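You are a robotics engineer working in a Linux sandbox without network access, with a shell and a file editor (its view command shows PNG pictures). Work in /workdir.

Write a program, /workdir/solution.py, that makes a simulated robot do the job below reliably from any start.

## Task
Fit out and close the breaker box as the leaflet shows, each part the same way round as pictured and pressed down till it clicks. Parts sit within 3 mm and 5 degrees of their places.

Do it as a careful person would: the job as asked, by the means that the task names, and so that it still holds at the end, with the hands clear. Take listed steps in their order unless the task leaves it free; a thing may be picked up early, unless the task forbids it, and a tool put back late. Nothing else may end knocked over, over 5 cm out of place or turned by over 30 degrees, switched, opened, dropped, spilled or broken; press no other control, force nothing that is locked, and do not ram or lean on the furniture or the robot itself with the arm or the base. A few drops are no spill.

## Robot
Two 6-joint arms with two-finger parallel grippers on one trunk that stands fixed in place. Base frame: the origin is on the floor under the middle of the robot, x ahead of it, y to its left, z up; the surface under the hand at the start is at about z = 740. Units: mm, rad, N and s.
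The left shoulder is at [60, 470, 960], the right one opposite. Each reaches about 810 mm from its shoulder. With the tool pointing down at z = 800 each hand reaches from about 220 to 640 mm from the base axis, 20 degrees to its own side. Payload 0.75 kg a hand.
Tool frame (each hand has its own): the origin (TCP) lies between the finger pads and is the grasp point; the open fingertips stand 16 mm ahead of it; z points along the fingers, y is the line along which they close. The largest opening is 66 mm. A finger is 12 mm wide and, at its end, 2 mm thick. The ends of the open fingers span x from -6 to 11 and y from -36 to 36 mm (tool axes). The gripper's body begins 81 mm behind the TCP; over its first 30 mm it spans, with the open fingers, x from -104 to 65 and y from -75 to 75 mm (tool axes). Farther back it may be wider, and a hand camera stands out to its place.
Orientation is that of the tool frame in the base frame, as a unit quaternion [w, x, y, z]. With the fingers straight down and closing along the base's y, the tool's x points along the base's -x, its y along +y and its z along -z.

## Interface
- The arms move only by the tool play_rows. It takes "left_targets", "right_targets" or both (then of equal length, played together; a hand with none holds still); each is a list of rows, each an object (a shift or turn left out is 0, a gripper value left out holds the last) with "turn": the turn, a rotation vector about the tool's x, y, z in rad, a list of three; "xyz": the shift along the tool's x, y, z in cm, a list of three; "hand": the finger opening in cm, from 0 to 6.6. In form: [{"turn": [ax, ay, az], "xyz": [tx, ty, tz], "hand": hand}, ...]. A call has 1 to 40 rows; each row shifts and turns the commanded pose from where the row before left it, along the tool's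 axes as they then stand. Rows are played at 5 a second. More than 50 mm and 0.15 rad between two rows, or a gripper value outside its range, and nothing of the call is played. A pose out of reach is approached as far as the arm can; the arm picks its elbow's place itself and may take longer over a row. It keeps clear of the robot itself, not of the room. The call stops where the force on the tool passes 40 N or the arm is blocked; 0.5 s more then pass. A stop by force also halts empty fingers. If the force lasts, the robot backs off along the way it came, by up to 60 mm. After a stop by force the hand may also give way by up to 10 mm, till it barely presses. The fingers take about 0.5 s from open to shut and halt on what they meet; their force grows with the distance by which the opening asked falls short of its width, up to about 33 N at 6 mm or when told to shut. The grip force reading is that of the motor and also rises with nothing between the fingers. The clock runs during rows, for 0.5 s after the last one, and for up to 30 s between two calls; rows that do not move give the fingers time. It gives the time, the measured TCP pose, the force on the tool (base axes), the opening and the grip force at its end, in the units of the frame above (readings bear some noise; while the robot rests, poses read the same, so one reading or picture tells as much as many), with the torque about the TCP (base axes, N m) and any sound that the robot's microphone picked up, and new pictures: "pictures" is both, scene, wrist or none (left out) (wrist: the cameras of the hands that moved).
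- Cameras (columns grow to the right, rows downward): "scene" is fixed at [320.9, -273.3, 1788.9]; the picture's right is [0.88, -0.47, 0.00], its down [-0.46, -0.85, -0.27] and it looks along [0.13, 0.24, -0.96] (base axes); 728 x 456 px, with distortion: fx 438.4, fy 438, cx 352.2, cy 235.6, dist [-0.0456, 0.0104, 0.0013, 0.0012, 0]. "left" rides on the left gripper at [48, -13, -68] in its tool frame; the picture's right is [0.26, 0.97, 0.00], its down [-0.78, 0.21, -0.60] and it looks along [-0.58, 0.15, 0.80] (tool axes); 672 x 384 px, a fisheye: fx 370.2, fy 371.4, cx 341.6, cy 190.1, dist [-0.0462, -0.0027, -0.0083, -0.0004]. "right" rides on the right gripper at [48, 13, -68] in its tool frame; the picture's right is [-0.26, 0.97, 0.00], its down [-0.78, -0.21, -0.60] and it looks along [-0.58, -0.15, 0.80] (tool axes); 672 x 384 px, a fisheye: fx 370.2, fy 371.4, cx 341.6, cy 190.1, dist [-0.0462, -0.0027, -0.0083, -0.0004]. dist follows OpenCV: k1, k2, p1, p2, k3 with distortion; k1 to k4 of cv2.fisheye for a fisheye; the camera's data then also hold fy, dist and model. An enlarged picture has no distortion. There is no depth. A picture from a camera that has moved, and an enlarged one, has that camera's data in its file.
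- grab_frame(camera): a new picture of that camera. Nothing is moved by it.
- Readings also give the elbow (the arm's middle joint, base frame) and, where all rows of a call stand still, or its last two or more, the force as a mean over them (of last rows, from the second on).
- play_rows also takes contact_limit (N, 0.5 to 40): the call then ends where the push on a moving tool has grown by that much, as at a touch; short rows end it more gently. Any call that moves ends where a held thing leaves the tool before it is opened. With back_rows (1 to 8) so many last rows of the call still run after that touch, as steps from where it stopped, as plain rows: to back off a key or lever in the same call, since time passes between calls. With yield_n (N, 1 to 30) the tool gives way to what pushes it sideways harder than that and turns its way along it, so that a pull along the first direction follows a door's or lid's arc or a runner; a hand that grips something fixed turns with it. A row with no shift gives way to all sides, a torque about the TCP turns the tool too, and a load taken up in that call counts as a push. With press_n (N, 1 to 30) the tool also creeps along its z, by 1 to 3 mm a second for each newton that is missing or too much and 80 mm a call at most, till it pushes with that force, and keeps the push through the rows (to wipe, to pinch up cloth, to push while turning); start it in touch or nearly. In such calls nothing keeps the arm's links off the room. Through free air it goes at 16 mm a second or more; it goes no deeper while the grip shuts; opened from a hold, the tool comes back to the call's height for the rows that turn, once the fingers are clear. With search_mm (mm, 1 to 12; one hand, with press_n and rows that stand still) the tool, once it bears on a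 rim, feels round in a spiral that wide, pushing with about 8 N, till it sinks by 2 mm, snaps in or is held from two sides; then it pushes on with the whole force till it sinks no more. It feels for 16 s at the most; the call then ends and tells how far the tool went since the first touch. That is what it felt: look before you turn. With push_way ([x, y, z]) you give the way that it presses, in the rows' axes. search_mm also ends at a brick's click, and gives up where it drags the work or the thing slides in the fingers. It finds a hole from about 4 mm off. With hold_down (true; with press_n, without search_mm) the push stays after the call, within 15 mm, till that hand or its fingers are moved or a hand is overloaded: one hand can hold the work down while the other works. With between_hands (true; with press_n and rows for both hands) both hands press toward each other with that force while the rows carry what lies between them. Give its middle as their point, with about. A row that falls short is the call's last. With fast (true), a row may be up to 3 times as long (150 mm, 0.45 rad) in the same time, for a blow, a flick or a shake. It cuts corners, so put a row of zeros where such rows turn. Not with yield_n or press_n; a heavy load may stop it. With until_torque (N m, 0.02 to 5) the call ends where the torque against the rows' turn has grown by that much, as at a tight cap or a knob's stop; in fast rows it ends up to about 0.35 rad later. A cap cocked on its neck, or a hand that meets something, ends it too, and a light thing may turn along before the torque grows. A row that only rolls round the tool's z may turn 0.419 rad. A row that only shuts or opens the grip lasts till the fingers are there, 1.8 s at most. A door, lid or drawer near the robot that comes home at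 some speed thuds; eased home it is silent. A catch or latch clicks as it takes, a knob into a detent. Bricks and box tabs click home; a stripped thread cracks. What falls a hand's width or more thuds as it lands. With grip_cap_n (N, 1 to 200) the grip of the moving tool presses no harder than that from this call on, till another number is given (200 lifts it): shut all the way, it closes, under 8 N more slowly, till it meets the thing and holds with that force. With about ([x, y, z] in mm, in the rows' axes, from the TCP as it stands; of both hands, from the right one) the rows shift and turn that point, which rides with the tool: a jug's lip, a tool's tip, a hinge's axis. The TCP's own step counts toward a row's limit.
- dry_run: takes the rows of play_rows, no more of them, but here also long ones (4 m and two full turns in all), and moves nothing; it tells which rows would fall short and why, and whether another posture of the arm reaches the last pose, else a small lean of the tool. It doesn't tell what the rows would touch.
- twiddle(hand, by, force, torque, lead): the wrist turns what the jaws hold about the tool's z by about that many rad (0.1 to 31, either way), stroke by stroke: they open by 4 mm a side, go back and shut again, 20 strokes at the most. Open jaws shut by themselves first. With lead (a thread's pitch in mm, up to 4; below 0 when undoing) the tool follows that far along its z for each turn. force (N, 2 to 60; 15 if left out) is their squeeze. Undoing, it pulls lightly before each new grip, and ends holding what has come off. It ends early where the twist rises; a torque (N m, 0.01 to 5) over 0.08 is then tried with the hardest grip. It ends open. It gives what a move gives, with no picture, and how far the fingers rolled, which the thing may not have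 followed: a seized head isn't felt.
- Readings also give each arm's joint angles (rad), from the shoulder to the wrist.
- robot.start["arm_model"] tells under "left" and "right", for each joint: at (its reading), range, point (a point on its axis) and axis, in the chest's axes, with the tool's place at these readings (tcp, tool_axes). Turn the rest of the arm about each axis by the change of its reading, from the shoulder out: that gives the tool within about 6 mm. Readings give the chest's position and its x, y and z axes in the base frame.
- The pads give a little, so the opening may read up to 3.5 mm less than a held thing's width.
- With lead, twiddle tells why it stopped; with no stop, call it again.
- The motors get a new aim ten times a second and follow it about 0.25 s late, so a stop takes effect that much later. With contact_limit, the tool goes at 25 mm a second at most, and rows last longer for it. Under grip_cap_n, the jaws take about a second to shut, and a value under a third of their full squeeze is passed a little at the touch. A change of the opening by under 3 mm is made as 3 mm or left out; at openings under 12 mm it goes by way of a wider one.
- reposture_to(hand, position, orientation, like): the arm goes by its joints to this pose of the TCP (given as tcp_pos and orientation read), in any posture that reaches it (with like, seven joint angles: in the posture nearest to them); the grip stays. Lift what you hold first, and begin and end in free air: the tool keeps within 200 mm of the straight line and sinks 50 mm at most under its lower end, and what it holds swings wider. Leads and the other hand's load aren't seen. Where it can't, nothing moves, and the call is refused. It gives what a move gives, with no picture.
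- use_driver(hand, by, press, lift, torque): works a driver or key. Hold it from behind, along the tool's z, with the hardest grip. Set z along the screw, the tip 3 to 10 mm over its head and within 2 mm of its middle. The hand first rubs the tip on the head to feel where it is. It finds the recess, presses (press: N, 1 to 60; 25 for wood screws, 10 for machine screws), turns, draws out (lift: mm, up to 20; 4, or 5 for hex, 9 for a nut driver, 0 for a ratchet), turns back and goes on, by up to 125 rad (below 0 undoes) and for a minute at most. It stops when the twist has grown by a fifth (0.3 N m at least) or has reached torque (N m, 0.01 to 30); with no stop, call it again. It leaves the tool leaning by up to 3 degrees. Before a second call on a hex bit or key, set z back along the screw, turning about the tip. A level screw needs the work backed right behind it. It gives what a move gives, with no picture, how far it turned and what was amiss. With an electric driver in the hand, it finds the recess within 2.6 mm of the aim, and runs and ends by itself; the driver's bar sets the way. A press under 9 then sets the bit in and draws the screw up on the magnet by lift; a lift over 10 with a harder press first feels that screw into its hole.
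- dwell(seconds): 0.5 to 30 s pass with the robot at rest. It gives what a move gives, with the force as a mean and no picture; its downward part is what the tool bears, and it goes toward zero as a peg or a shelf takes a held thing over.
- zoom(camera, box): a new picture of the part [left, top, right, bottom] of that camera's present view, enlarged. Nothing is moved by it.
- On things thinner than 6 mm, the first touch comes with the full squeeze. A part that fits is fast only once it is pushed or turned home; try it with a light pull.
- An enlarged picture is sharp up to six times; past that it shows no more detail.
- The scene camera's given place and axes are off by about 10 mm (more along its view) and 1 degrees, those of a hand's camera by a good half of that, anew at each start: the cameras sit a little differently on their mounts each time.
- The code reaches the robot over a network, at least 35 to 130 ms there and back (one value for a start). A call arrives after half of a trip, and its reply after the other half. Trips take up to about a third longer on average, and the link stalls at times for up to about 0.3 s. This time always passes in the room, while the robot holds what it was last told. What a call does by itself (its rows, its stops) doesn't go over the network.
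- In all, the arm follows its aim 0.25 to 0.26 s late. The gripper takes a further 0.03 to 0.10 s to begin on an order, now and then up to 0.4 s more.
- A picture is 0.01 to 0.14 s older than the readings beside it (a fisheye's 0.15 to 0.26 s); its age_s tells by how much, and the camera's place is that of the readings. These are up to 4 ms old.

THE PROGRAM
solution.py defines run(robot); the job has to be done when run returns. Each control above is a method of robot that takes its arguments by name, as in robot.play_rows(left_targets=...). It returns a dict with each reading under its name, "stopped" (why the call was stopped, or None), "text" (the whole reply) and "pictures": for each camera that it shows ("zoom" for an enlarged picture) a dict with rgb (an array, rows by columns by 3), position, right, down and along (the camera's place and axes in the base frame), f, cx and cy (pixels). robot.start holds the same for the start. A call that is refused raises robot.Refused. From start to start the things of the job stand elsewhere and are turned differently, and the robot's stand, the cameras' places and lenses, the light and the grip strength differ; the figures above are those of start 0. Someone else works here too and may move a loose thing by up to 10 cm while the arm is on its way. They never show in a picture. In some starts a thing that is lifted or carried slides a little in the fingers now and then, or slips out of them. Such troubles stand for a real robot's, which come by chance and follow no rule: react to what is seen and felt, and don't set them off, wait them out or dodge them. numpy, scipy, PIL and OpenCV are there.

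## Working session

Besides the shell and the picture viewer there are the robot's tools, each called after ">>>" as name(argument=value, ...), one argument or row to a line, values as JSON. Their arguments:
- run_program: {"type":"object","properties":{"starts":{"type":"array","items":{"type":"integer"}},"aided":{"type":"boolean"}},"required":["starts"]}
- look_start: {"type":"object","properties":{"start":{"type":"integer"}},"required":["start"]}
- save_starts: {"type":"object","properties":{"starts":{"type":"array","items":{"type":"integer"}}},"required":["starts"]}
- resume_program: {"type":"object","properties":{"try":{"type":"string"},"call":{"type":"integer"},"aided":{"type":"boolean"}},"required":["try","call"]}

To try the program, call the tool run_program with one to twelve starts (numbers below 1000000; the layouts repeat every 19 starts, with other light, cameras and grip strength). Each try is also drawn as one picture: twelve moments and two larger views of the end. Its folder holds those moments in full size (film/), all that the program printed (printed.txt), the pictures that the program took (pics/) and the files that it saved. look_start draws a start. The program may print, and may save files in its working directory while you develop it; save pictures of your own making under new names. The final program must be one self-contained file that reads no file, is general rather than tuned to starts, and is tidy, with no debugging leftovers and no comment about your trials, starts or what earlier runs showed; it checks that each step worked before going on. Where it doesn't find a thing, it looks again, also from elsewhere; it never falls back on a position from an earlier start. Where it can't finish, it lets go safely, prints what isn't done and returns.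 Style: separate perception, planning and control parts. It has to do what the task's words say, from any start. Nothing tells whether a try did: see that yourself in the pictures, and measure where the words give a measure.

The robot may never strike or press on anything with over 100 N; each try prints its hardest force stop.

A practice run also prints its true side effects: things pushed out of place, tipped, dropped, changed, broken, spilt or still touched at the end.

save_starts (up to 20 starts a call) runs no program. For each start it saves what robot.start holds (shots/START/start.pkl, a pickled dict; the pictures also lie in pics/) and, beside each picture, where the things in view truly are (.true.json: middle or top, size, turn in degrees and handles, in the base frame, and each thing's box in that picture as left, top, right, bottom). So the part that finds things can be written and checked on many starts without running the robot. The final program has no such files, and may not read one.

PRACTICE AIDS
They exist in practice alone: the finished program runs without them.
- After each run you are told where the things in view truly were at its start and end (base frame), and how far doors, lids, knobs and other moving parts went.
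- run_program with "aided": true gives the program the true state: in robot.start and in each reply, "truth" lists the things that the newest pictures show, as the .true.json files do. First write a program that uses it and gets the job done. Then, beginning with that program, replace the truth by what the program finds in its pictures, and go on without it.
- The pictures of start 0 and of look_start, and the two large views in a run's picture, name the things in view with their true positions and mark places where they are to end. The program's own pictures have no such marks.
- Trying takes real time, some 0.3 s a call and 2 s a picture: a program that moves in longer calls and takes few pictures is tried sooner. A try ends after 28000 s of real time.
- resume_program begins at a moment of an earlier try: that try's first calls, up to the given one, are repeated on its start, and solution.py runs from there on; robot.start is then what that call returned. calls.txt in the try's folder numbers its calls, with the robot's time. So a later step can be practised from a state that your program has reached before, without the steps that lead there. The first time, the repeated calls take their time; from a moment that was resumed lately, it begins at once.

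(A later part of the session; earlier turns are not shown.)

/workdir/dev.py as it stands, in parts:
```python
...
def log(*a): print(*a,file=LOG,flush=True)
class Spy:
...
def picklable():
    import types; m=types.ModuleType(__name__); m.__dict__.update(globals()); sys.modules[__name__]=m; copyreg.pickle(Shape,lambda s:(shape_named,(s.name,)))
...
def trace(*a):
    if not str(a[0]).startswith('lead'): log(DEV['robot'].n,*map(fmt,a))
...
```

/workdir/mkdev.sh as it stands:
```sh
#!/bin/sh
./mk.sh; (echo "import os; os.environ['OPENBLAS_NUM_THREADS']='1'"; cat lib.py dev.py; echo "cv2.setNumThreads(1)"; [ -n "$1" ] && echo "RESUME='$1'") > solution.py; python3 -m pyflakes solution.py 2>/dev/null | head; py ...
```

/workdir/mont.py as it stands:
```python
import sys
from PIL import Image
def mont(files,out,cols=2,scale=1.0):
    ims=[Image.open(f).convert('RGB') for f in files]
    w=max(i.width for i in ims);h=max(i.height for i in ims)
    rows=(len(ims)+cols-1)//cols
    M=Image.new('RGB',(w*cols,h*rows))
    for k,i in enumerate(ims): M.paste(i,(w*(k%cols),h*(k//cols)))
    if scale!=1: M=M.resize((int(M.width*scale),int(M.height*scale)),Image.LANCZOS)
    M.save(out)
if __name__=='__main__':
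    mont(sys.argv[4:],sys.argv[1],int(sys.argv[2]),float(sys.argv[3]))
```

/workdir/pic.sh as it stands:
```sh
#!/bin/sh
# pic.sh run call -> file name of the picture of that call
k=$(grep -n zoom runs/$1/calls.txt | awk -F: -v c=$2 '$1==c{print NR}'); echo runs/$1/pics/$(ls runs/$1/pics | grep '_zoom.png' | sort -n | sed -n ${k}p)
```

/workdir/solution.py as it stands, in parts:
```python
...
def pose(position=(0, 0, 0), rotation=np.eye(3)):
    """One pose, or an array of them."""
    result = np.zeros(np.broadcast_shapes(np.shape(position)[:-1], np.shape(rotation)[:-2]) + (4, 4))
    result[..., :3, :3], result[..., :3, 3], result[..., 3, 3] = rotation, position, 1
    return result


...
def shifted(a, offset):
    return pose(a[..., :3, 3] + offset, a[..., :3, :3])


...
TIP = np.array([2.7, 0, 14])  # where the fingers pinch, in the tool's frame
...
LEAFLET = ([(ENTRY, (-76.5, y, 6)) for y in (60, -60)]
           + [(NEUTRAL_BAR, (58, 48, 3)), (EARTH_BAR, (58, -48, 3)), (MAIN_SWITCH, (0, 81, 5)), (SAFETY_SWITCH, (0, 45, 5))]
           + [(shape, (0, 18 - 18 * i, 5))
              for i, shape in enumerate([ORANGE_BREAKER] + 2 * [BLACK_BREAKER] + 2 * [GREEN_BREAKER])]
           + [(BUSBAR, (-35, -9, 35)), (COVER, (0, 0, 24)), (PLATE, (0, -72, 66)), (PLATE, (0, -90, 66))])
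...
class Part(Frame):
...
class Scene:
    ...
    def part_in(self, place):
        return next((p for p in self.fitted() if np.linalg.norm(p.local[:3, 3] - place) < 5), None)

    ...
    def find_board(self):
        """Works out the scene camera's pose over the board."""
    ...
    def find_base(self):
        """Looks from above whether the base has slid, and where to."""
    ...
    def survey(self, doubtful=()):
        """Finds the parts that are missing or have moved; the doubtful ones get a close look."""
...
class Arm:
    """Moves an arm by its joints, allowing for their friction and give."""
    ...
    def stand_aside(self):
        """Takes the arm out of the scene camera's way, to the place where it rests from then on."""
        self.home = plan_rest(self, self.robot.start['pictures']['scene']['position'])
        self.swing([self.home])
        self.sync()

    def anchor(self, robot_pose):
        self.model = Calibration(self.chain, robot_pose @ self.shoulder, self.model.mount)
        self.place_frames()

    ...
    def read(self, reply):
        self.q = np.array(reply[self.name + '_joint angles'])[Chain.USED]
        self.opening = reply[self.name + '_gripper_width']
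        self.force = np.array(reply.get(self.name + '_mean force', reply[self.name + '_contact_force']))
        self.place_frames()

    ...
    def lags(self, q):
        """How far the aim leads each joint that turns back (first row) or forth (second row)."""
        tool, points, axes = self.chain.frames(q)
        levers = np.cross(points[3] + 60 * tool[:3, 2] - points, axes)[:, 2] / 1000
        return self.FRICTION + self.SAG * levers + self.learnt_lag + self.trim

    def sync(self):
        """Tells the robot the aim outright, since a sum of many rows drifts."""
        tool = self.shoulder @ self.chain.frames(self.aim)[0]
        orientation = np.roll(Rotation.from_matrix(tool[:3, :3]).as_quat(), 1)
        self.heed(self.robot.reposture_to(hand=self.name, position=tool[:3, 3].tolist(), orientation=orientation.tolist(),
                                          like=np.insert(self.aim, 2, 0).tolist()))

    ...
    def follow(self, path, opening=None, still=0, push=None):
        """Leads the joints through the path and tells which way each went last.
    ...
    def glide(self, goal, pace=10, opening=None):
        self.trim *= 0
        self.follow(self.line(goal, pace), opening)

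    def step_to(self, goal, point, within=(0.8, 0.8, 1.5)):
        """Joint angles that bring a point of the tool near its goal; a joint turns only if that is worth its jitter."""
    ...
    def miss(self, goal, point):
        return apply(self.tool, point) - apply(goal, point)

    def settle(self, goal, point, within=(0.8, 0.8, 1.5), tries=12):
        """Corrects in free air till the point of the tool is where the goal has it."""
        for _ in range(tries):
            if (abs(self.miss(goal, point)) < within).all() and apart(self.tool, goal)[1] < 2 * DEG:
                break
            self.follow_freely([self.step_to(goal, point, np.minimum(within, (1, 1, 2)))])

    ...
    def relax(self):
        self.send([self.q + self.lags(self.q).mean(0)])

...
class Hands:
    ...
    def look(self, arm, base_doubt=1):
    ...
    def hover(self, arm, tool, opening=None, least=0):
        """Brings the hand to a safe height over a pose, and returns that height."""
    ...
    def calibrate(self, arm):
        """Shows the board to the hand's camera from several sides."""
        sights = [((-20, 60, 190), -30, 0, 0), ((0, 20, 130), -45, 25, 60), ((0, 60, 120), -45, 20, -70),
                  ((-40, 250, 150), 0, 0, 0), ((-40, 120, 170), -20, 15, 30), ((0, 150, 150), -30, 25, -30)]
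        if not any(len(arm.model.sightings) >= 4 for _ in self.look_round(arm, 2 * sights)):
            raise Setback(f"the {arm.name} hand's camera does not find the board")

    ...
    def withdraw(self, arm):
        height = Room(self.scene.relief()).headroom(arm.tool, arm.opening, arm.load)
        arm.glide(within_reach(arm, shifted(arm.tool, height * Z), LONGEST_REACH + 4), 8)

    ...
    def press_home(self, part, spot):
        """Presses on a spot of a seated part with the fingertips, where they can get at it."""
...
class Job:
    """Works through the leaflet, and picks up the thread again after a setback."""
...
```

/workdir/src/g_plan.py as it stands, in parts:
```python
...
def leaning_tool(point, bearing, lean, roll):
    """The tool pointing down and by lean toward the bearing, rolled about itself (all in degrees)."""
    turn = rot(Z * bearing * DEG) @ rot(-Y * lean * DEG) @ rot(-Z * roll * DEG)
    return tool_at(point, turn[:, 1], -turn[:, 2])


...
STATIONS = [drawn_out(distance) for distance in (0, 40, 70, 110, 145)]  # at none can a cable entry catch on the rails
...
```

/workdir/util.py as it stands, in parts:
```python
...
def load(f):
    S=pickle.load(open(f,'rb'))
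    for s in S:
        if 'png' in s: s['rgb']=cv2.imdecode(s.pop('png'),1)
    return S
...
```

```bash
cd /workdir && awk '$1>770 && $1<862' runs/046_start191/calls.txt | awk '{printf "%s:%s:%s ", $1,$2,substr($4,1,1)} END{print ""}' | fold -w 220; grep -n "STATIONS" src/*.py; sed -n '/^def tipped/,/^def plan_stations/p' src/g_plan.py; sed -n '/^def plan_touch/,$p' src/g_plan.py
```

```text
771:1091.8:p 772:1100.3:p 773:1104.5:p 774:1105.2:r 775:1106.0:p 776:1106.0:z 777:1107.8:p 778:1108.6:p 779:1109.4:p 780:1110.2:p 781:1111.7:p 782:1113.5:p 783:1114.2:p 784:1114.3:z 785:1123.3:p 786:1130.6:p 787:1131.4:r
 788:1132.1:p 789:1132.2:z 790:1134.7:p 791:1135.4:p 792:1136.2:p 793:1137.0:p 794:1137.7:p 795:1138.5:p 796:1138.5:z 797:1139.6:p 798:1140.4:p 799:1141.2:p 800:1141.9:p 801:1142.6:p 802:1143.4:p 803:1144.1:p 804:1144.9:
p 805:1145.6:p 806:1146.4:p 807:1147.1:p 808:1149.7:p 809:1150.5:p 810:1151.3:p 811:1152.0:p 812:1154.6:p 813:1157.2:p 814:1158.1:p 815:1159.1:p 816:1160.0:p 817:1161.0:p 818:1161.9:p 819:1162.9:p 820:1164.1:p 821:1165.7
:p 822:1166.9:p 823:1166.9:z 824:1167.1:z 825:1170.9:p 826:1177.3:p 827:1178.0:r 828:1178.8:p 829:1178.8:z 830:1179.8:p 831:1181.4:p 832:1182.2:p 833:1182.9:p 834:1184.5:p 835:1186.0:p 836:1186.8:p 837:1186.8:z 838:1195.
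9:p 839:1204.5:p 840:1205.6:p 841:1206.4:r 842:1207.1:p 843:1207.2:z 844:1208.2:p 845:1209.0:p 846:1209.7:p 847:1210.7:p 848:1211.4:p 849:1212.2:p 850:1212.9:p 851:1213.7:p 852:1214.4:p 853:1215.2:p 854:1215.9:p 855:1216
.7:p 856:1218.3:p 857:1219.3:p 858:1227.9:p 859:1234.2:p 860:1235.0:r 861:1243.8:p 
src/g_plan.py:307:STATIONS = [drawn_out(distance) for distance in (0, 40, 70, 110, 145)]  # at none can a cable entry catch on the rails
src/g_plan.py:312:    costs = np.zeros((len(LEAFLET), len(STATIONS)))
src/g_plan.py:313:    for column, station in enumerate(STATIONS):
src/g_plan.py:323:    change = np.array([[6 * (a is not b) + 12 * (on_rails(a) != on_rails(b)) for a in STATIONS] for b in STATIONS])
src/g_plan.py:327:                for new in range(len(STATIONS))]
src/g_plan.py:329:    return {line: STATIONS[i] for line, i in zip(LEAFLET, way)}
src/g_plan.py:347:    nearest = sorted(STATIONS, key=lambda station: apart(station, scene.base.local)[0])[1:3]
src/j_job.py:58:            if shift < 2.5 and turn < 0.9 * DEG if station is STATIONS[0] else shift < 9 and turn < 4 * DEG:
src/j_job.py:164:        self.move_base(STATIONS[0])
def tipped(base, rise):
    """The base's pose with its front raised."""
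    return base @ pose(78 * X, rot(Y * rise / 156)) @ pose(-78 * X)


def drawn_out(distance):
    """The base's pose when it is drawn toward the robot: it rides on the nest's rim, then on the busbar's rails too."""
    x = NEST[0, 3] - distance
    slope = 0 if distance < 4 else min(4 / max(x + 102, 1), 4 / 81.5)
    return pose([x, 0, 4 - slope * (x + 24) if slope else 0], rot(Y * slope))


def on_rails(station):
    return station[0, 3] + BASE.low[0] < BUSBAR_RAILS[0]


STATIONS = [drawn_out(distance) for distance in (0, 40, 70, 110, 145)]  # at none can a cable entry catch on the rails


def plan_stations(scene):
def plan_touch(scene, point):
    """An arm and a pose in which its shut fingers end just over a point."""
    hold = cheapest_hold(scene.arms, touches(), Room(scene.relief()).grasp_costs(scene.arms, touches(), pose(point)[None])[0])
    return hold._replace(grasp=shifted(hold.grasp, point))


def pushes_on(part):
    """Level pushes on a lying part: where each begins, its stroke, and the pose in which it leaves the part."""
    points = (apply(part.world, part.shape.skin) - part.middle) * (1, 1, 0)
    for (way, side, _), share, length in itertools.product(YAWS.transpose(0, 2, 1), (0.12, 0.5, 0.88), (18, 40)):
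        lever = np.interp(share, (0, 1), ((points @ side).min(), (points @ side).max()))
        start = contact = lever * side + (points @ way + 10 * np.maximum(abs(points @ side - lever) - 6, 0)).min() * way
        turn = np.eye(3)
        for _ in range(4):
            turn = rot(np.cross(contact, way * length / 4) / (0.3 * part.shape.radius ** 2 + start @ start)) @ turn
            contact = turn @ start
        start = start + part.middle
        yield start, way * length, pose(start + way * length, turn) @ pose(-start) @ part.world


def plan_nudge(scene, transfer):
    """A push that leaves a part easier to take: the arm, the shut fingers' pose at its start, and its stroke."""
    part, room, best = transfer.part, transfer.room, (np.inf, None)
    starts, strokes, outcomes = map(np.array, zip(*pushes_on(part)))
    outcomes, around = lay_down(part.shape, outcomes, room.relief.heights)[0], Room(scene.relief())
    middles = outcomes[:, :3] @ np.r_[part.shape.middle, 1]
    costs = np.minimum([transfer.take(outcome).cost for outcome in outcomes], 60)
    costs += 0.3 * np.maximum(middles[:, 2] - part.middle[2] - 2, 0) ** 2
    costs += 0.3 * np.maximum(abs(middles[:, :2]) - (130, 380), 0).sum(1)
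    costs += 0.03 * np.min([np.linalg.norm(middles - arm.model.shoulder[:3, 3], axis=1) for arm in scene.arms], axis=0)
    for i, run_up in itertools.product(np.argsort(costs)[:24], (8, 16, 24, 32, 44)):
        way = np.linspace(starts[i] - run_up * unit(strokes[i]), starts[i] + strokes[i] - (run_up - 7) * unit(strokes[i]), 3)
        way[:, 2] = max(room.layers[2][Relief.cells(*way.T[:2])].max(), apply(part.world, part.shape.corners)[:, 2].min() + 2,
                        part.middle[2] - 10)
        total = around.grasp_costs(scene.arms, touches(), pose(way[:1]))[0] + costs[i] + 0.4 * run_up
        if total.min() < best[0]:
            hold = cheapest_hold(scene.arms, touches(), total + room.grasp_costs(scene.arms, touches(), pose(way[1:])).max(0))
            if hold.cost < best[0] and way[0, 2] < part.middle[2] + 2:
                best = (hold.cost, (hold.arm, shifted(hold.grasp, way[0]), way[-1] - way[0]))
                trace('  nudge?', hold.cost, costs[i], way[0], way[-1] - way[0], hold.grasp[:3, 2])
                plan_nudge.outcome = outcomes[i]  # DEV
    if best[1] is None:
        raise Setback(f'there is no getting at the {part.shape.name}')
    return best[1]


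def plan_rest(arm, eye):
    """Joint angles, out to the arm's own side, at which it hides the least of the table from a camera at eye."""
    rays, options = unit(np.mgrid[290:740:20, -470:471:20, 760:761].reshape(3, -1).T - eye), []
    for bearing, distance in ((58, 270), (90, 270), (120, 360), (145, 360)):
        q = arm.chain.solve(pose(rotation=rot(Z * arm.side * bearing * DEG)) @ leaning_tool([distance, 0, 40], 0, 0, 0))[0]
        tool, points, _ = arm.chain.frames(q)
        spine = apply(arm.shoulder, np.concatenate(np.linspace(points[1:4], [*points[2:4], tool[:3, 3]], 10)))
        hidden = (np.linalg.norm(np.cross(rays[:, None], spine - eye), axis=-1) < 65).any(1)
        options.append((hidden.mean() + bearing / 4000, q))
    return min(options, key=lambda option: option[0])[1]


def swept_by_base(station, points, margin):
    """Which of the points (x, y) the base covers at a station."""
    return (abs(points - station[:2, 3]) < BASE.high[:2] + margin).all(-1)
```

```bash
cd /workdir && python3 mont.py tmp/m.png 3 0.8 $(for c in 784 789 796 824 877 882; do ./pic.sh 046_start191 $c; done)
```

```text
(no output)
```

View /workdir/tmp/m.png

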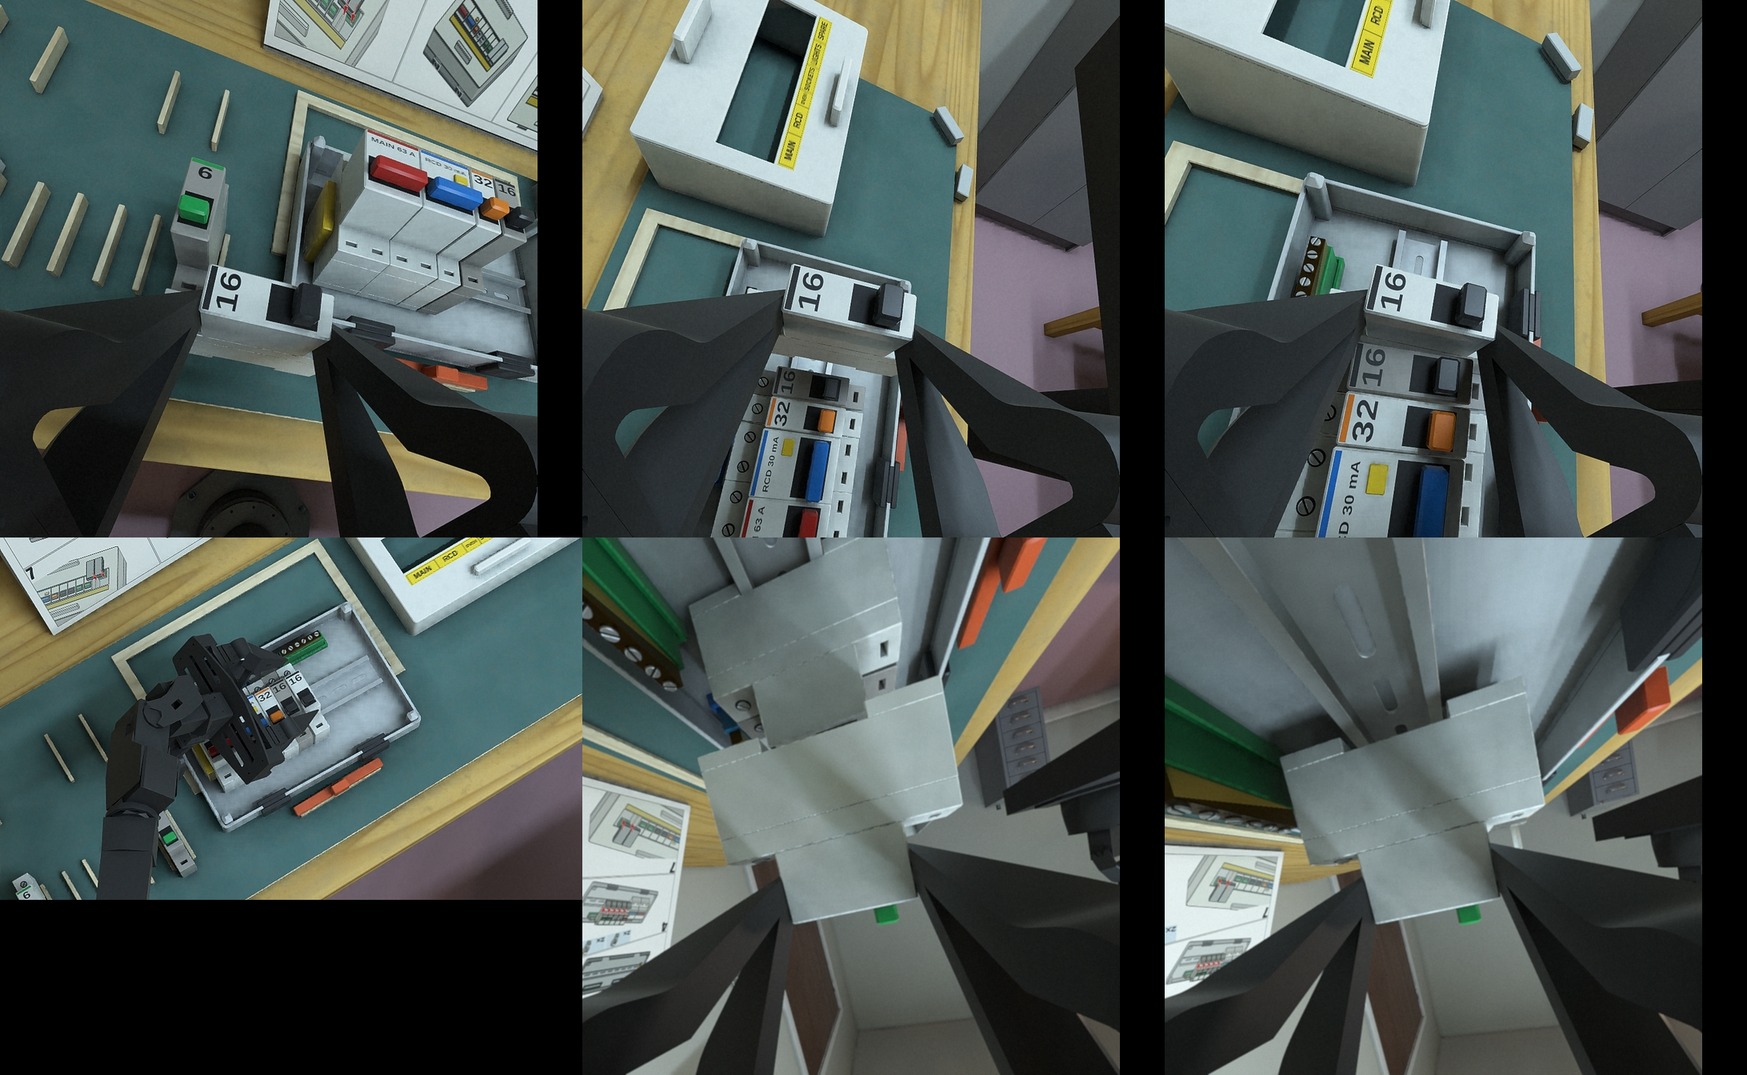

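>>> save_starts(
  starts=[191],
)

```text
shots/191: start.pkl, pics/000_scene.true.json, pics/000_right.true.json, pics/000_left.true.json
```

```bash
cd /workdir; sed -n 1,215p src/g_plan.py
```

```text
# ======================================================================================
# Planning
# ======================================================================================

LONGEST_REACH = 586  # from shoulder to wrist


def tool_at(point, closing, approach):
    """The tool's pose with its tip at a point."""
    return pose(point, np.stack([np.cross(closing, approach), closing, approach], -1)) @ pose(-TIP)


def leaning_tool(point, bearing, lean, roll):
    """The tool pointing down and by lean toward the bearing, rolled about itself (all in degrees)."""
    turn = rot(Z * bearing * DEG) @ rot(-Y * lean * DEG) @ rot(-Z * roll * DEG)
    return tool_at(point, turn[:, 1], -turn[:, 2])


def finger_cloud():
    levels = (16.5, 14, 11, 7, 3, -2, -8, -15, -23, -32, -42, -52, -64)
    sections = {-77: (-21, 22, 6, 30), -51: (-26, 28, 6, 30), -20: (-15, 19, 4, 21), 16.5: (-2.3, 7.7, 0.1, 2)}
    points = []
    for z in levels:
        x0, x1, y0, y1 = (np.interp(z, list(sections), column) for column in zip(*sections.values()))
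        points += itertools.product(np.linspace(x0, x1, 3 if z > 0 else 5), (y0, y1), [z])
    return np.vstack([np.array(points) * (1, side, 1) for side in (-1, 1)])


FINGER_CLOUD = finger_cloud()
BODY_CLOUD = np.vstack([np.r_[s.vertices, scatter_points(s, 1 / 400)[0]] for s in gripper_solids()])


def finger_points(tools, openings):
    x, y, z = apply_all(tools, FINGER_CLOUD)
    outward = np.float32(np.sign(FINGER_CLOUD[:, 1]) * np.reshape(openings, (-1, 1)) / 2)
    return [c + outward * np.float32(tools[:, i, 1:2]) for i, c in enumerate((x, y, z))]


class Grasps(NamedTuple):
    """Tool poses in a part's frame, and the width and the cost of each."""
    tools: np.ndarray
    widths: np.ndarray
    costs: np.ndarray
    caution: float = 1

    @property
    def tips(self):
        return self.tools[:, :3] @ np.r_[TIP, 1]


@functools.cache
def grasps_of(shape):
    """The grasps that pinch two opposite faces."""
    pad = np.array([(x, 0, z) for x in (-1, 2.7, 6.4) for z in np.arange(5, 16.5)])
    rows = []
    for axis, (low, high) in shape.grips:
        closing, u, v = np.roll(np.eye(3), -axis, 0)
        middle, half = (low + high) / 2, (high - low) / 2
        for a, b, angle, way in itertools.product((0, -1, 1), (0, -1, 1), np.arange(0, 360, 10) * DEG, (1, -1)):
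            offset, approach = a * u + b * v, np.cos(angle) * u + np.sin(angle) * v
            if offset @ approach > 0.6:
                continue
            tool = tool_at(middle + offset * np.maximum(half / 2, half - 8), way * closing, approach)
            touching = apply(tool, pad)[(abs(apply(tool, pad) - middle) < half).all(1)]
            if len(touching) > 0.2 * len(pad):
                lever = np.linalg.norm(np.cross(touching.mean(0) - shape.middle, closing))
                rows.append((tool, 2 * half[axis], 2 * (1 - len(touching) / len(pad)) ** 2 + 0.015 * lever))
    tools, widths, costs = map(np.array, zip(*rows))
    free = ~(within_solids(finger_points(tools, widths + 1.5), shape.solids, 0.5)
             | within_solids(finger_points(tools, widths + 10), shape.solids, 0.5)
             | within_solids(apply_all(tools, BODY_CLOUD), shape.solids, 7))
    for margin in (2.5, 4.5):
        costs += 1.5 * within_solids(finger_points(tools, widths + 10), shape.solids, margin)
    return Grasps(tools[free], widths[free], costs[free])


def posture_costs(arm, tools, caution=1, strain=1):
    """How awkward each pose is for the arm; infinite where it cannot get there and rise from there."""
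    q, reach = arm.model.solve(tools)
    raised, raised_reach = arm.model.solve(shifted(tools, 35 * Z))
    low, high = arm.chain.limits.T + caution * np.outer((1, -1), [0.12, 0.03, 0.12, 0.12, 0.12, 0.15])
    good = ((q > low) & (q < high) & (raised > low) & (raised < high) & (abs(raised - q) < 0.55 - 0.2 * caution)).all(-1)
    good &= (reach > 230) & (np.maximum(reach, raised_reach) < LONGEST_REACH + 8 * (1 - caution))
    good &= (q[..., 4] > 0.12 + 0.13 * caution) & (abs(q[..., 3]) < 2.5 - 0.3 * caution)
    cost = (strain * (np.maximum(reach - 530, 0) / 40) ** 2 + 4 * np.maximum(0.5 - q[..., 4], 0)
            + 1.0 * (1 + tools[..., 2, 2]) + 0.03 * q[..., 5] ** 2)
    return np.where(good, cost, np.inf)


class Room:
    """Tells how much room the hand has among the things on the table."""

    MARGINS = ((0.8, 0.7, np.inf), (3, 2, 1.5), (6, 3, 0.4))  # sideways, downward, cost if not kept

    def __init__(self, relief):
        self.relief = relief
        self.layers = [relief.widened(by).ravel() for by in (0.8, 3, 6, 10, 16)]

    def costs(self, tools, openings):
        x, y, z = finger_points(tools, openings)
        bx, by, bz = apply_all(tools, BODY_CLOUD)
        fingers, body, cost = Relief.cells(x, y), Relief.cells(bx, by), 0
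        for i, (sideways, downward, penalty) in enumerate(self.MARGINS):
            tight = ((z - self.layers[i][fingers] < downward).sum(1)
                     + 2 * (bz - self.layers[i + 2][body] < 4 + 2 * sideways).sum(1))
            cost = cost + np.where(tight > 0, penalty * np.minimum(0.5 + tight / 12, 1.6), 0)
        return cost

    def opening(self, tool, width):
        """The widest opening, within reason, that is no tighter a fit than the narrowest."""
        options = np.minimum(width + np.array([16, 11, 6]), 66)
        return options[np.argmin(self.costs(np.array([tool] * 3), options) + (0, 0.5, 1.2))]

    def grasp_costs(self, arms, grasps, places, strain=1):
        """Costs, by place, arm and grasp, of holding a part that lies in each of the places."""
        result = np.full((len(places), len(arms), len(grasps.tools)), np.inf, np.float32)
        strain = np.broadcast_to(strain, len(grasps.tools))
        for row, place in zip(result, places):
            up = place[2, :3] @ grasps.tools[:, :3, :3]
            some = np.flatnonzero((up[:, 2] < -0.3) & (abs(up[:, 1]) < 0.6))
            tools = place @ grasps.tools[some]
            cost = np.array([posture_costs(arm, tools, grasps.caution, strain[some]) for arm in arms])
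            cost += grasps.costs[some] / 2 + 4 * up[some, 1] ** 2
            reached = np.isfinite(cost).any(0)
            row[:, some[reached]] = cost[:, reached] + self.costs(tools[reached], grasps.widths[some[reached]] + 6)
        return result

    def fitting_costs(self, arms, grasps, places):
        """The same for pressing it home, which goes best from over its middle; a stretched arm leans a tall part over."""
        lever, strain = abs(np.cross(grasps.tips, grasps.tools[:, :3, 1])[:, 2]), 1 + (grasps.tips[:, 2] / 40) ** 4
        costs = 1.5 * self.grasp_costs(arms, grasps, places, strain) + 0.06 * lever + 0.003 * lever ** 2
        for row, place in zip(costs, places):
            some = np.isfinite(row).any(0)
            row[:, some] += 0.15 * self.straddle(place @ grasps.tools[some], grasps.widths[some])
        return costs

    def straddle(self, tools, widths):
        """How far the shut fingers reach down alongside a neighbour, on whose edge they may catch."""
        x, y, z = finger_points(tools, widths - 6)
        return np.maximum(self.relief.heights.ravel()[Relief.cells(x, y)] - z, 0).max(1)

    def releasing_costs(self, hold, places):
        """The places, each raised by the little that the fingers need to let go there, and their costs."""
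        drops = np.array([0, 3, 6, 10])
        costs = np.array([self.grasp_costs([hold.arm], hold.grasps, shifted(places, drop * Z)).ravel() + 3 * drop
                          for drop in drops])
        return shifted(places, drops[costs.argmin(0), None] * Z), costs.min(0)

    def parking_places(self, shape):
        """Poses in which a part can be put down on the free, flat parts of the board."""
        space = cv2.distanceTransform(np.uint8(abs(self.relief.heights) < 0.5), cv2.DIST_L2, 5) * Relief.CELL
        places, rating, result = Relief.places(), np.minimum(space, 50) + 0.01 * space, []
        while len(result) < 16 and rating.max() > 16:
            spot = places.reshape(-1, 2)[rating.argmax()]
            rating[np.linalg.norm(places - spot, axis=-1) < 55] = 0
            result.append(pose([*spot, 0], shape.parks) @ pose(-shape.middle))
        result = np.concatenate(result)
        x, y, z = apply_all(result, shape.skin)
        result = shifted(result, -z.min(1)[:, None] * Z)[space.ravel()[Relief.cells(x, y)].min(1) > 7]
        rails = (abs(places - BUSBAR_RAILS[:2]) < (9, 56)).all(-1)
        if shape is BUSBAR and (self.relief.heights[rails] < 9).all():
            result = np.concatenate([result, pose(BUSBAR_RAILS, YAWS[::6]) @ pose(-X)])
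        return result

    def nearest_place(self, part, hold):
        """A place to put a held part down in."""
        places, costs = self.releasing_costs(hold, np.concatenate(self.parking_places(part.shape) @ part.shape.swaps[:, None]))
        if np.isinf(costs.min(initial=np.inf)):
            raise Setback(f'there is no place for the {part.shape.name}')
        return places[np.argmin(costs + np.linalg.norm(places[:, :3, 3] - part.middle, axis=1) / 100)]

    def gap_below(self, tool, opening, load):
        x, y, z = apply(tool, hand_cloud(opening, load)).T
        return (z - self.layers[2][Relief.cells(x, y)]).min()

    def headroom(self, tool, opening, load):
        """How far above a pose the hand and its load are well clear of everything."""
        return max(-self.gap_below(tool, opening, load), 0) + 12

    def route(self, arm, goal, opening, lowest):
        """Joint waypoints from where the arm is to the goal: straight up, across, straight down."""
        points, best = hand_cloud(opening, arm.load), (-np.inf, None)
        for height in range(lowest, 240, 20):
            up, down = (rise(arm, tool, height - apply(tool, points)[:, 2].min()) for tool in (arm.tool, goal))
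            across = np.linspace(up[-1], down[-1], 40)
            x, y, z = apply_all(np.array([arm.model.forward(q) for q in across]), points)
            best = max(best, ((z - self.layers[4][Relief.cells(x, y)]).min(), (up, down[::-1])), key=lambda r: r[0])
            if best[0] > 18:
                break
        if best[0] < 0:
            raise Setback('there is no free way for the arm')
        return best[1]


def hand_cloud(opening, load):
    fingers = FINGER_CLOUD + np.sign(FINGER_CLOUD) * Y * opening / 2
    return np.vstack([fingers, BODY_CLOUD] + ([apply(load.local, load.shape.skin)] if load else []))


def within_reach(arm, tool, reach=LONGEST_REACH):
    """The pose drawn in level toward the shoulder as far as need be."""
    wrist = apply(tool, -arm.chain.hand * Z) - arm.model.shoulder[:3, 3]
    out = wrist * (1, 1, 0)
    return shifted(tool, -unit(out) * max(np.linalg.norm(out) - np.sqrt(reach ** 2 - wrist[2] ** 2), 0))


def rise(arm, tool, height):
    """Joint angles along the way up from a pose."""
    heights = np.linspace(0, max(height, 0), int(np.ceil(max(height, 0) / 15)) + 1)
    return [arm.joints_for(within_reach(arm, shifted(tool, h * Z), LONGEST_REACH + 4)) for h in heights]


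class Hold(NamedTuple):
```

```bash
cd /workdir && sed -n '/^def touches/,/^def plan_touch/p' src/g_plan.py; cat > tmp/hook191.py <<'E'

def row_truth(R):
    T=sorted([t for t in R.truth or [] if 'lever' in t['name']],key=lambda t:-t['centre'][1])
    log('ROW',[(list(t['centre']),t['yaw']) for t in T])
def inspect_row(job,arm):
    H,sc=job.hands,job.scene
    tool=sc.base.local@leaning_tool((-30,-9,80),0,0,0)
    H.hover(arm,tool,40); v=H.look(arm); trace('inspect',v); row_truth(job.robot)
def run(robot):
    picklable()
    try:
        R=DEV['robot']=Spy(robot); now=robot.start
        R.start=pickle.load(open('/workdir/shots/191/start.pkl','rb')); R.b=np.array([540,20,748.])
        job=Job(R); sc,H=job.scene,job.hands
        arms=[Arm(R,n) for n in ('left','right')]
        r=R.dwell(seconds=0.5)
        for a in arms:
            a.read(r); a.aim=a.q+a.lags(a.q).mean(0); a.sync(); a.stand_aside()
        sc.base.local=STATIONS[2]
        for shape,place in LEAFLET[:11]:
            p=Part(shape,pose(place)); p.parent=sc.base; sc.parts.append(p)
        log([sc.find_board() for _ in range(2)])
        for a in arms: a.anchor(sc.robot_pose)
        sc.arms+=arms; sc.find_base(); sc.survey()
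        for a in arms: H.calibrate(a)
        arms[0].clicks=11
        job.open_lines={l:STATIONS[2] for l in LEAFLET[11:]}
        arm=arms[0]
        inspect_row(job,arm)
        trace('=====',job,'ready')
        # push the row's end toward the stop
        tool=sc.base.local@leaning_tool((-20,-72,28),0,0,0)
        h=H.hover(arm,tool,0); H.look(arm)
        arm.settle(shifted(tool,h*Z),TIP,(2,2,5),4)
        tool=sc.base.local@leaning_tool((-32,-72,28),90,15,-90)
        arm.glide(shifted(tool,h*Z),8); arm.glide(tool,5); arm.settle(tool,TIP)
        goal=shifted(tool,7*Y)
        arm.glide(goal,2); trace('touch',arm.miss(goal,TIP),arm.force)
        for f in (3,6,9,12,16):
            arm.follow([arm.step_to(shifted(goal,arm.miss(goal,TIP)[1]*Y),TIP)],push=(f*Y,TIP),still=1)
            trace('push',f,arm.miss(goal,TIP),arm.force)
        trace('pushed',H.look(arm,3))
        arm.relax(); arm.glide(shifted(arm.tool,-6*Y),3); H.withdraw(arm)
        sc.find_base()
        inspect_row(job,arm)
        trace('=====',job,'pushed')
        H.press_home(sc.part_in((0,-18,5)),(10,0,64))
        inspect_row(job,arm)
        trace('=====',job,'pressed')
    except Exception: log(traceback.format_exc()); print('CRASH')
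    log('END',TIMES)
E
./mkdev.sh && cat tmp/hook191.py >> solution.py
```

```text
def touches():
    """The shut fingers, ending just over the origin at all leans."""
    tools = np.array([leaning_tool(7 * Z, bearing, lean, roll) for bearing in range(-90, 91, 15)
                      for lean in range(0, 61, 10) for roll in (-90, 0, 90)])
    return Grasps(tools, np.full(len(tools), -6), 4 * (1 + tools[:, 2, 2]))


def plan_touch(scene, point):
```

>>> resume_program(
  try="046_start191",
  call=1090,
  aided=true,
)

```text
start 191: the program ran to its end; ended at 1782 s after 131 calls; force stops 0; side effects: none; picture: runs/048_start191/film.png
truly, at the start (base frame, mm): neutral bar middle [480.0, -185.0, 763.0], turned -90.0 degrees; earth bar middle [480.0, -280.0, 763.0], turned -90.0 degrees; cable entry middle [418.0, -165.0, 757.0], turned -90.0 degrees; cable entry middle [375.0, -41.0, 753.0], turned -163.0 degrees; red-lever main switch middle [615.0, 365.0, 783.0], turned -90.0 degrees; blue-lever safety switch middle [667.0, 286.0, 766.0], turned 29.0 degrees; orange-lever breaker middle [475.0, 300.0, 783.0], turned -90.0 degrees; black-lever breaker middle [475.0, 400.0, 783.0], turned -90.0 degrees; black-lever breaker middle [475.0, 250.0, 783.0], turned -90.0 degrees; green-lever breaker middle [475.0, 350.0, 783.0], turned -90.0 degrees; green-lever breaker middle [475.0, 200.0, 783.0], turned -90.0 degrees; comb busbar middle [428.0, 20.0, 763.0], turned -90.0 degrees; front cover middle [610.0, -260.0, 778.0], turned -90.0 degrees; blanking plate middle [367.0, -291.0, 746.0], turned 173.0 degrees; blanking plate middle [401.0, -365.0, 754.0], turned 41.0 degrees; breaker box board middle [540.0, 20.0, 748.0], turned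 -90.0 degrees
truly, at the end (base frame, mm): neutral bar middle [572.0, 67.0, 770.0], turned -90.0 degrees; earth bar middle [572.0, -29.0, 770.0], turned -90.0 degrees; cable entry middle [438.0, 79.0, 767.0], turned -90.0 degrees; cable entry middle [438.0, -41.0, 767.0], turned 91.0 degrees; red-lever main switch middle [514.0, 100.0, 793.0], turned -90.0 degrees; blue-lever safety switch middle [514.0, 64.0, 793.0], turned -90.0 degrees; orange-lever breaker middle [514.0, 37.0, 794.0], turned -90.0 degrees; black-lever breaker middle [514.0, 1.0, 794.0], turned -89.0 degrees; black-lever breaker middle [514.0, 20.0, 794.0], turned -90.0 degrees; green-lever breaker middle [514.0, -17.0, 794.0], turned -90.0 degrees; green-lever breaker middle [514.0, -35.0, 794.0], turned -90.0 degrees; comb busbar middle [415.0, 168.0, 754.0], turned 90.0 degrees; front cover middle [610.0, -259.0, 778.0], turned -90.0 degrees; blanking plate middle [367.0, -291.0, 746.0], turned 173.0 degrees; blanking plate middle [401.0, -364.0, 754.0], turned 41.0 degrees; breaker box base middle [514.0, 19.0, 771.0], turned -90.0 degrees
truly, parts that move: brown carton left bottom flap turns from 90 (shut) to 0 (open) degrees: 0 at the start, 0 to 0 on the way, 0 at the end
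```

```bash
cd /workdir && grep -vE "stray|fingers" runs/048_start191/log.txt | cut -c1-260 | tail -70; python3 - <<'E'
import re,subprocess
from PIL import Image
ns=[l.split()[0] for l in open('runs/048_start191/log.txt') if 'inspect' in l or ' pushed v' in l]
print(ns)
subprocess.run(['python3','mont.py','tmp/m.png','2','1.3']+['runs/048_start191/v%04d.jpg'%int(n) for n in ns])
E
```

```text
[0.25537982581065855, 0.23973124689614028]
16   base? 0.31 0.36 [-3.7  2.3  1.9] <base [-17.   2.  24.] t5> v16
25   fit [0.8] [1.] [0.9] [1.] 0.61
26   fit [0.6] [0.9] [0.9] [1.] 0.40
27   fit [1.] [1.] [1.] [0.7] 0.55
28   fit [1.] [0.9] [0.9] [0.6] 0.32
29   fit [1.] [1.] [1.] [0.8] 0.44
29 survey v29 <cover [  76. -281.   30.] t6/0 err [ 5.7 -0.8  0. ] dy2> <busbar [-124.  141.    6.] t87/90 err [-0.3 -7.3  0.4]> <blankin [-131. -393.    6.] t0/0 err [ 8.3 -7.8 -0.1] dy2> <blankin [-167. -320.    6.] t15/0 err [ 5.6 -9.5  8. ] dy2>
33 glance left 0.37 1370 [  9.5  12.5 -26.1] base [-18.4   3.1   5.5] [ 1.8  5.  -2.8]
36 glance left 0.43 983 [ 1.5 -1.3 -1.9] base [-18.5   3.4   5.5] [ 1.8  5.  -2.8]
39 glance left 0.41 1362 [-0.5 -0.7 -1.1] base [-18.3   3.6   5.5] [ 1.8  5.  -2.8]
42 glance left 0.23 806 [-1.3 -0.3 -1.7] base [-18.    4.    5.5] [ 1.8  4.9 -3. ]
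44 travel left [ 0.2 -0.4  1.7] reach 372.89
48 glance right 0.30 1011 [  6.1  10.3 -18.6] base [-18.4   4.3   5.5] [ 1.9  4.9 -3.4]
51 glance right 0.31 1520 [ 4.2  0.4 -3. ] base [-18.7   4.5   5.6] [ 1.9  4.9 -3.5]
54 glance right 0.38 1249 [0.8 3.1 0.3] base [-18.7   4.3   5.6] [ 1.9  5.  -3.5]
57 glance right 0.43 307 [2.1 0.6 2.3] base [-19.7   4.3   5.6] [ 2.   5.  -3.7]
60 travel right [0.9 1.3 1.8] reach 374.60
63 travel left [-0.1 -1.1  0.1] reach 590.00
65 glance left 0.34 1265 [-0.4  0.5  0.2] base [-19.4   3.2   5.5] [ 1.9  5.  -3.2]
65 inspect v65
ROW [([523.0, 110.0, 794.0], -93.0), ([521.0, 75.0, 794.0], -93.0), ([519.0, 48.0, 794.0], -94.0), ([519.0, 30.0, 794.0], -94.0), ([517.0, 11.0, 794.0], -92.0), ([516.0, -7.0, 794.0], -93.0), ([515.0, -25.0, 794.0], -93.0)]
65 ===== t=1674 real=1606 cpu=11 mem=247 ready
67 travel left [-1.7 -3.7  0.9] reach 590.00
69 glance left 0.39 787 [-0.1  0.8 -0.2] base [-21.    2.4   5.5] [ 1.9  4.9 -3.4]
   !! 75 ['left hand out of reach, approached as far as the arm can: row 17 (row 17: joint 2, 6 at its end (1 is at the shoulder); short by 1.0 mm and 0.052 rad)'] None
   !! 90 ['heard: pop'] None
   !! 91 ['heard: snap'] None
92 touch [-30.8  48.3   9.9] [ 3.  -3.7  1.1]
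   !! 93 ['left hand out of reach, approached as far as the arm can: row 1 (row 1: joint 2 at its end (1 is at the shoulder); short by 18.0 mm and 0.07 rad)'] None
93 push 3 [-26.8  44.5   7.1] [-10.5  16.    3.3]
94 push 6 [-27.6  48.3  -7.4] [-3.8  6.8 -1.8]
   !! 95 ['left hand out of reach, approached as far as the arm can: row 1 (row 1: joint 2 at its end (1 is at the shoulder); short by 4.0 mm and 0.017 rad)'] None
95 push 9 [-26.3  50.5  -9.2] [-0.4 -0.6 -1.7]
96 push 12 [-17.3  51.6   4. ] [-11.9  17.7   2.3]
   !! 97 ['left hand out of reach, approached as far as the arm can: row 1 (row 1: joint 2 at its end (1 is at the shoulder); short by 8.0 mm and 0.017 rad)'] None
97 push 16 [-17.3  51.6   4. ] [-12.4  17.1   2.7]
99 glance left 0.28 860 [ 1.1 -1.4 -0.1] base [-22.9   5.8   5.5] [ 1.6  4.7 -0.1]
99 pushed v99
103   base? 0.26 0.37 [ -0.1 -14.7   0.6] <base [-21. -10.  25.] t5/0 err [ 4.7 -7.5  2. ] dy1> v103
   !! 104 ['left hand out of reach, approached as far as the arm can: row 15 (row 15: joint 2 at its end (1 is at the shoulder); short by 5.0 mm and 0.035 rad)'] None
105 travel left [ -1.9   4.5 -18.3] reach 590.00
107 glance left 0.28 1211 [ 0.2 -1.1  0.4] base [-22.7  -9.1   6.1] [2.  5.  0.6]
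107 inspect v107
ROW [([514.0, 100.0, 794.0], -90.0), ([514.0, 64.0, 794.0], -90.0), ([514.0, 37.0, 794.0], -90.0), ([514.0, 19.0, 794.0], -90.0), ([514.0, 0.0, 794.0], -89.0), ([514.0, -18.0, 794.0], -90.0), ([514.0, -36.0, 794.0], -90.0)]
107 ===== t=1755 real=1689 cpu=12 mem=247 pushed
110 travel left [-1.6  2.1 -6.9] reach 539.99
112 glance left 0.44 893 [ 0.1 -0.9  0.3] base [-22.8  -8.8   6.1] [2.  5.  0.5]
114   lower 9.02 [-0.7  0.4  3.9] [-4.8  5.2  3. ]
114   lower 6.35 [-0.7  0.4  3.9] [-4.8  5.2  3. ]
114   lower 3.68 [-0.7  0.4  3.9] [-4.8  5.2  3. ]
115   lower 1.01 [-0.2  0.1 -3.3] [-3.4  5.3  3.2]
115   lower -1.66 [-0.2  0.1 -3.3] [-3.4  5.3  3.2]
116   lower -4.33 [-0.9  0.7 -4.9] [-8.4 11.3  0.5]
117   lower -7.00 [ 0.3 -0.7 -5. ] [-8.6  9.5  7.1]
118   press 10.00 [ 0.7 -0.4 -6.3] [-2.3  2.5 12.9] 0.00
119   press 13.83 [-0.2 -0.5 -5.8] [-1.7  2.  15.4] 0.00
120   press 17.67 [ 0.3 -0.7 -5.2] [-2.4  1.5 17.9] 0.00
121   press 21.50 [ 0.  -0.5 -5.3] [ 3.  -1.9 19.6] 0.00
122   press 25.33 [-1.1 -0.4 -6.6] [ 2.7 -3.5 23. ] 0.00
123   press 29.17 [-0.2  0.5 -6.7] [ 0.2 -2.1 27.6] 0.00
124   press 33.00 [-0.4  0.3 -6.7] [-2.7  1.5 30.5] 0.00
129 travel left [-1.6 -2.6 -2.4] reach 590.00
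131 glance left 0.31 1213 [ 0.7 -0.6  0.5] base [-23.3  -8.9   6.1] [2.  4.9 0.4]
131 inspect v131
ROW [([514.0, 100.0, 793.0], -90.0), ([514.0, 64.0, 793.0], -90.0), ([514.0, 37.0, 794.0], -90.0), ([514.0, 20.0, 794.0], -90.0), ([514.0, 1.0, 794.0], -89.0), ([514.0, -17.0, 794.0], -90.0), ([514.0, -35.0, 794.0], -90.0)]
131 ===== t=1782 real=1716 cpu=13 mem=247 pressed
END {'dwell': array([1. , 0.7]), 'reposture_to': array([11. ,  5.5]), 'play_rows': array([ 82. , 154.6]), 'zoom': array([37. , 23.5])}
['65', '99', '107', '131']
```

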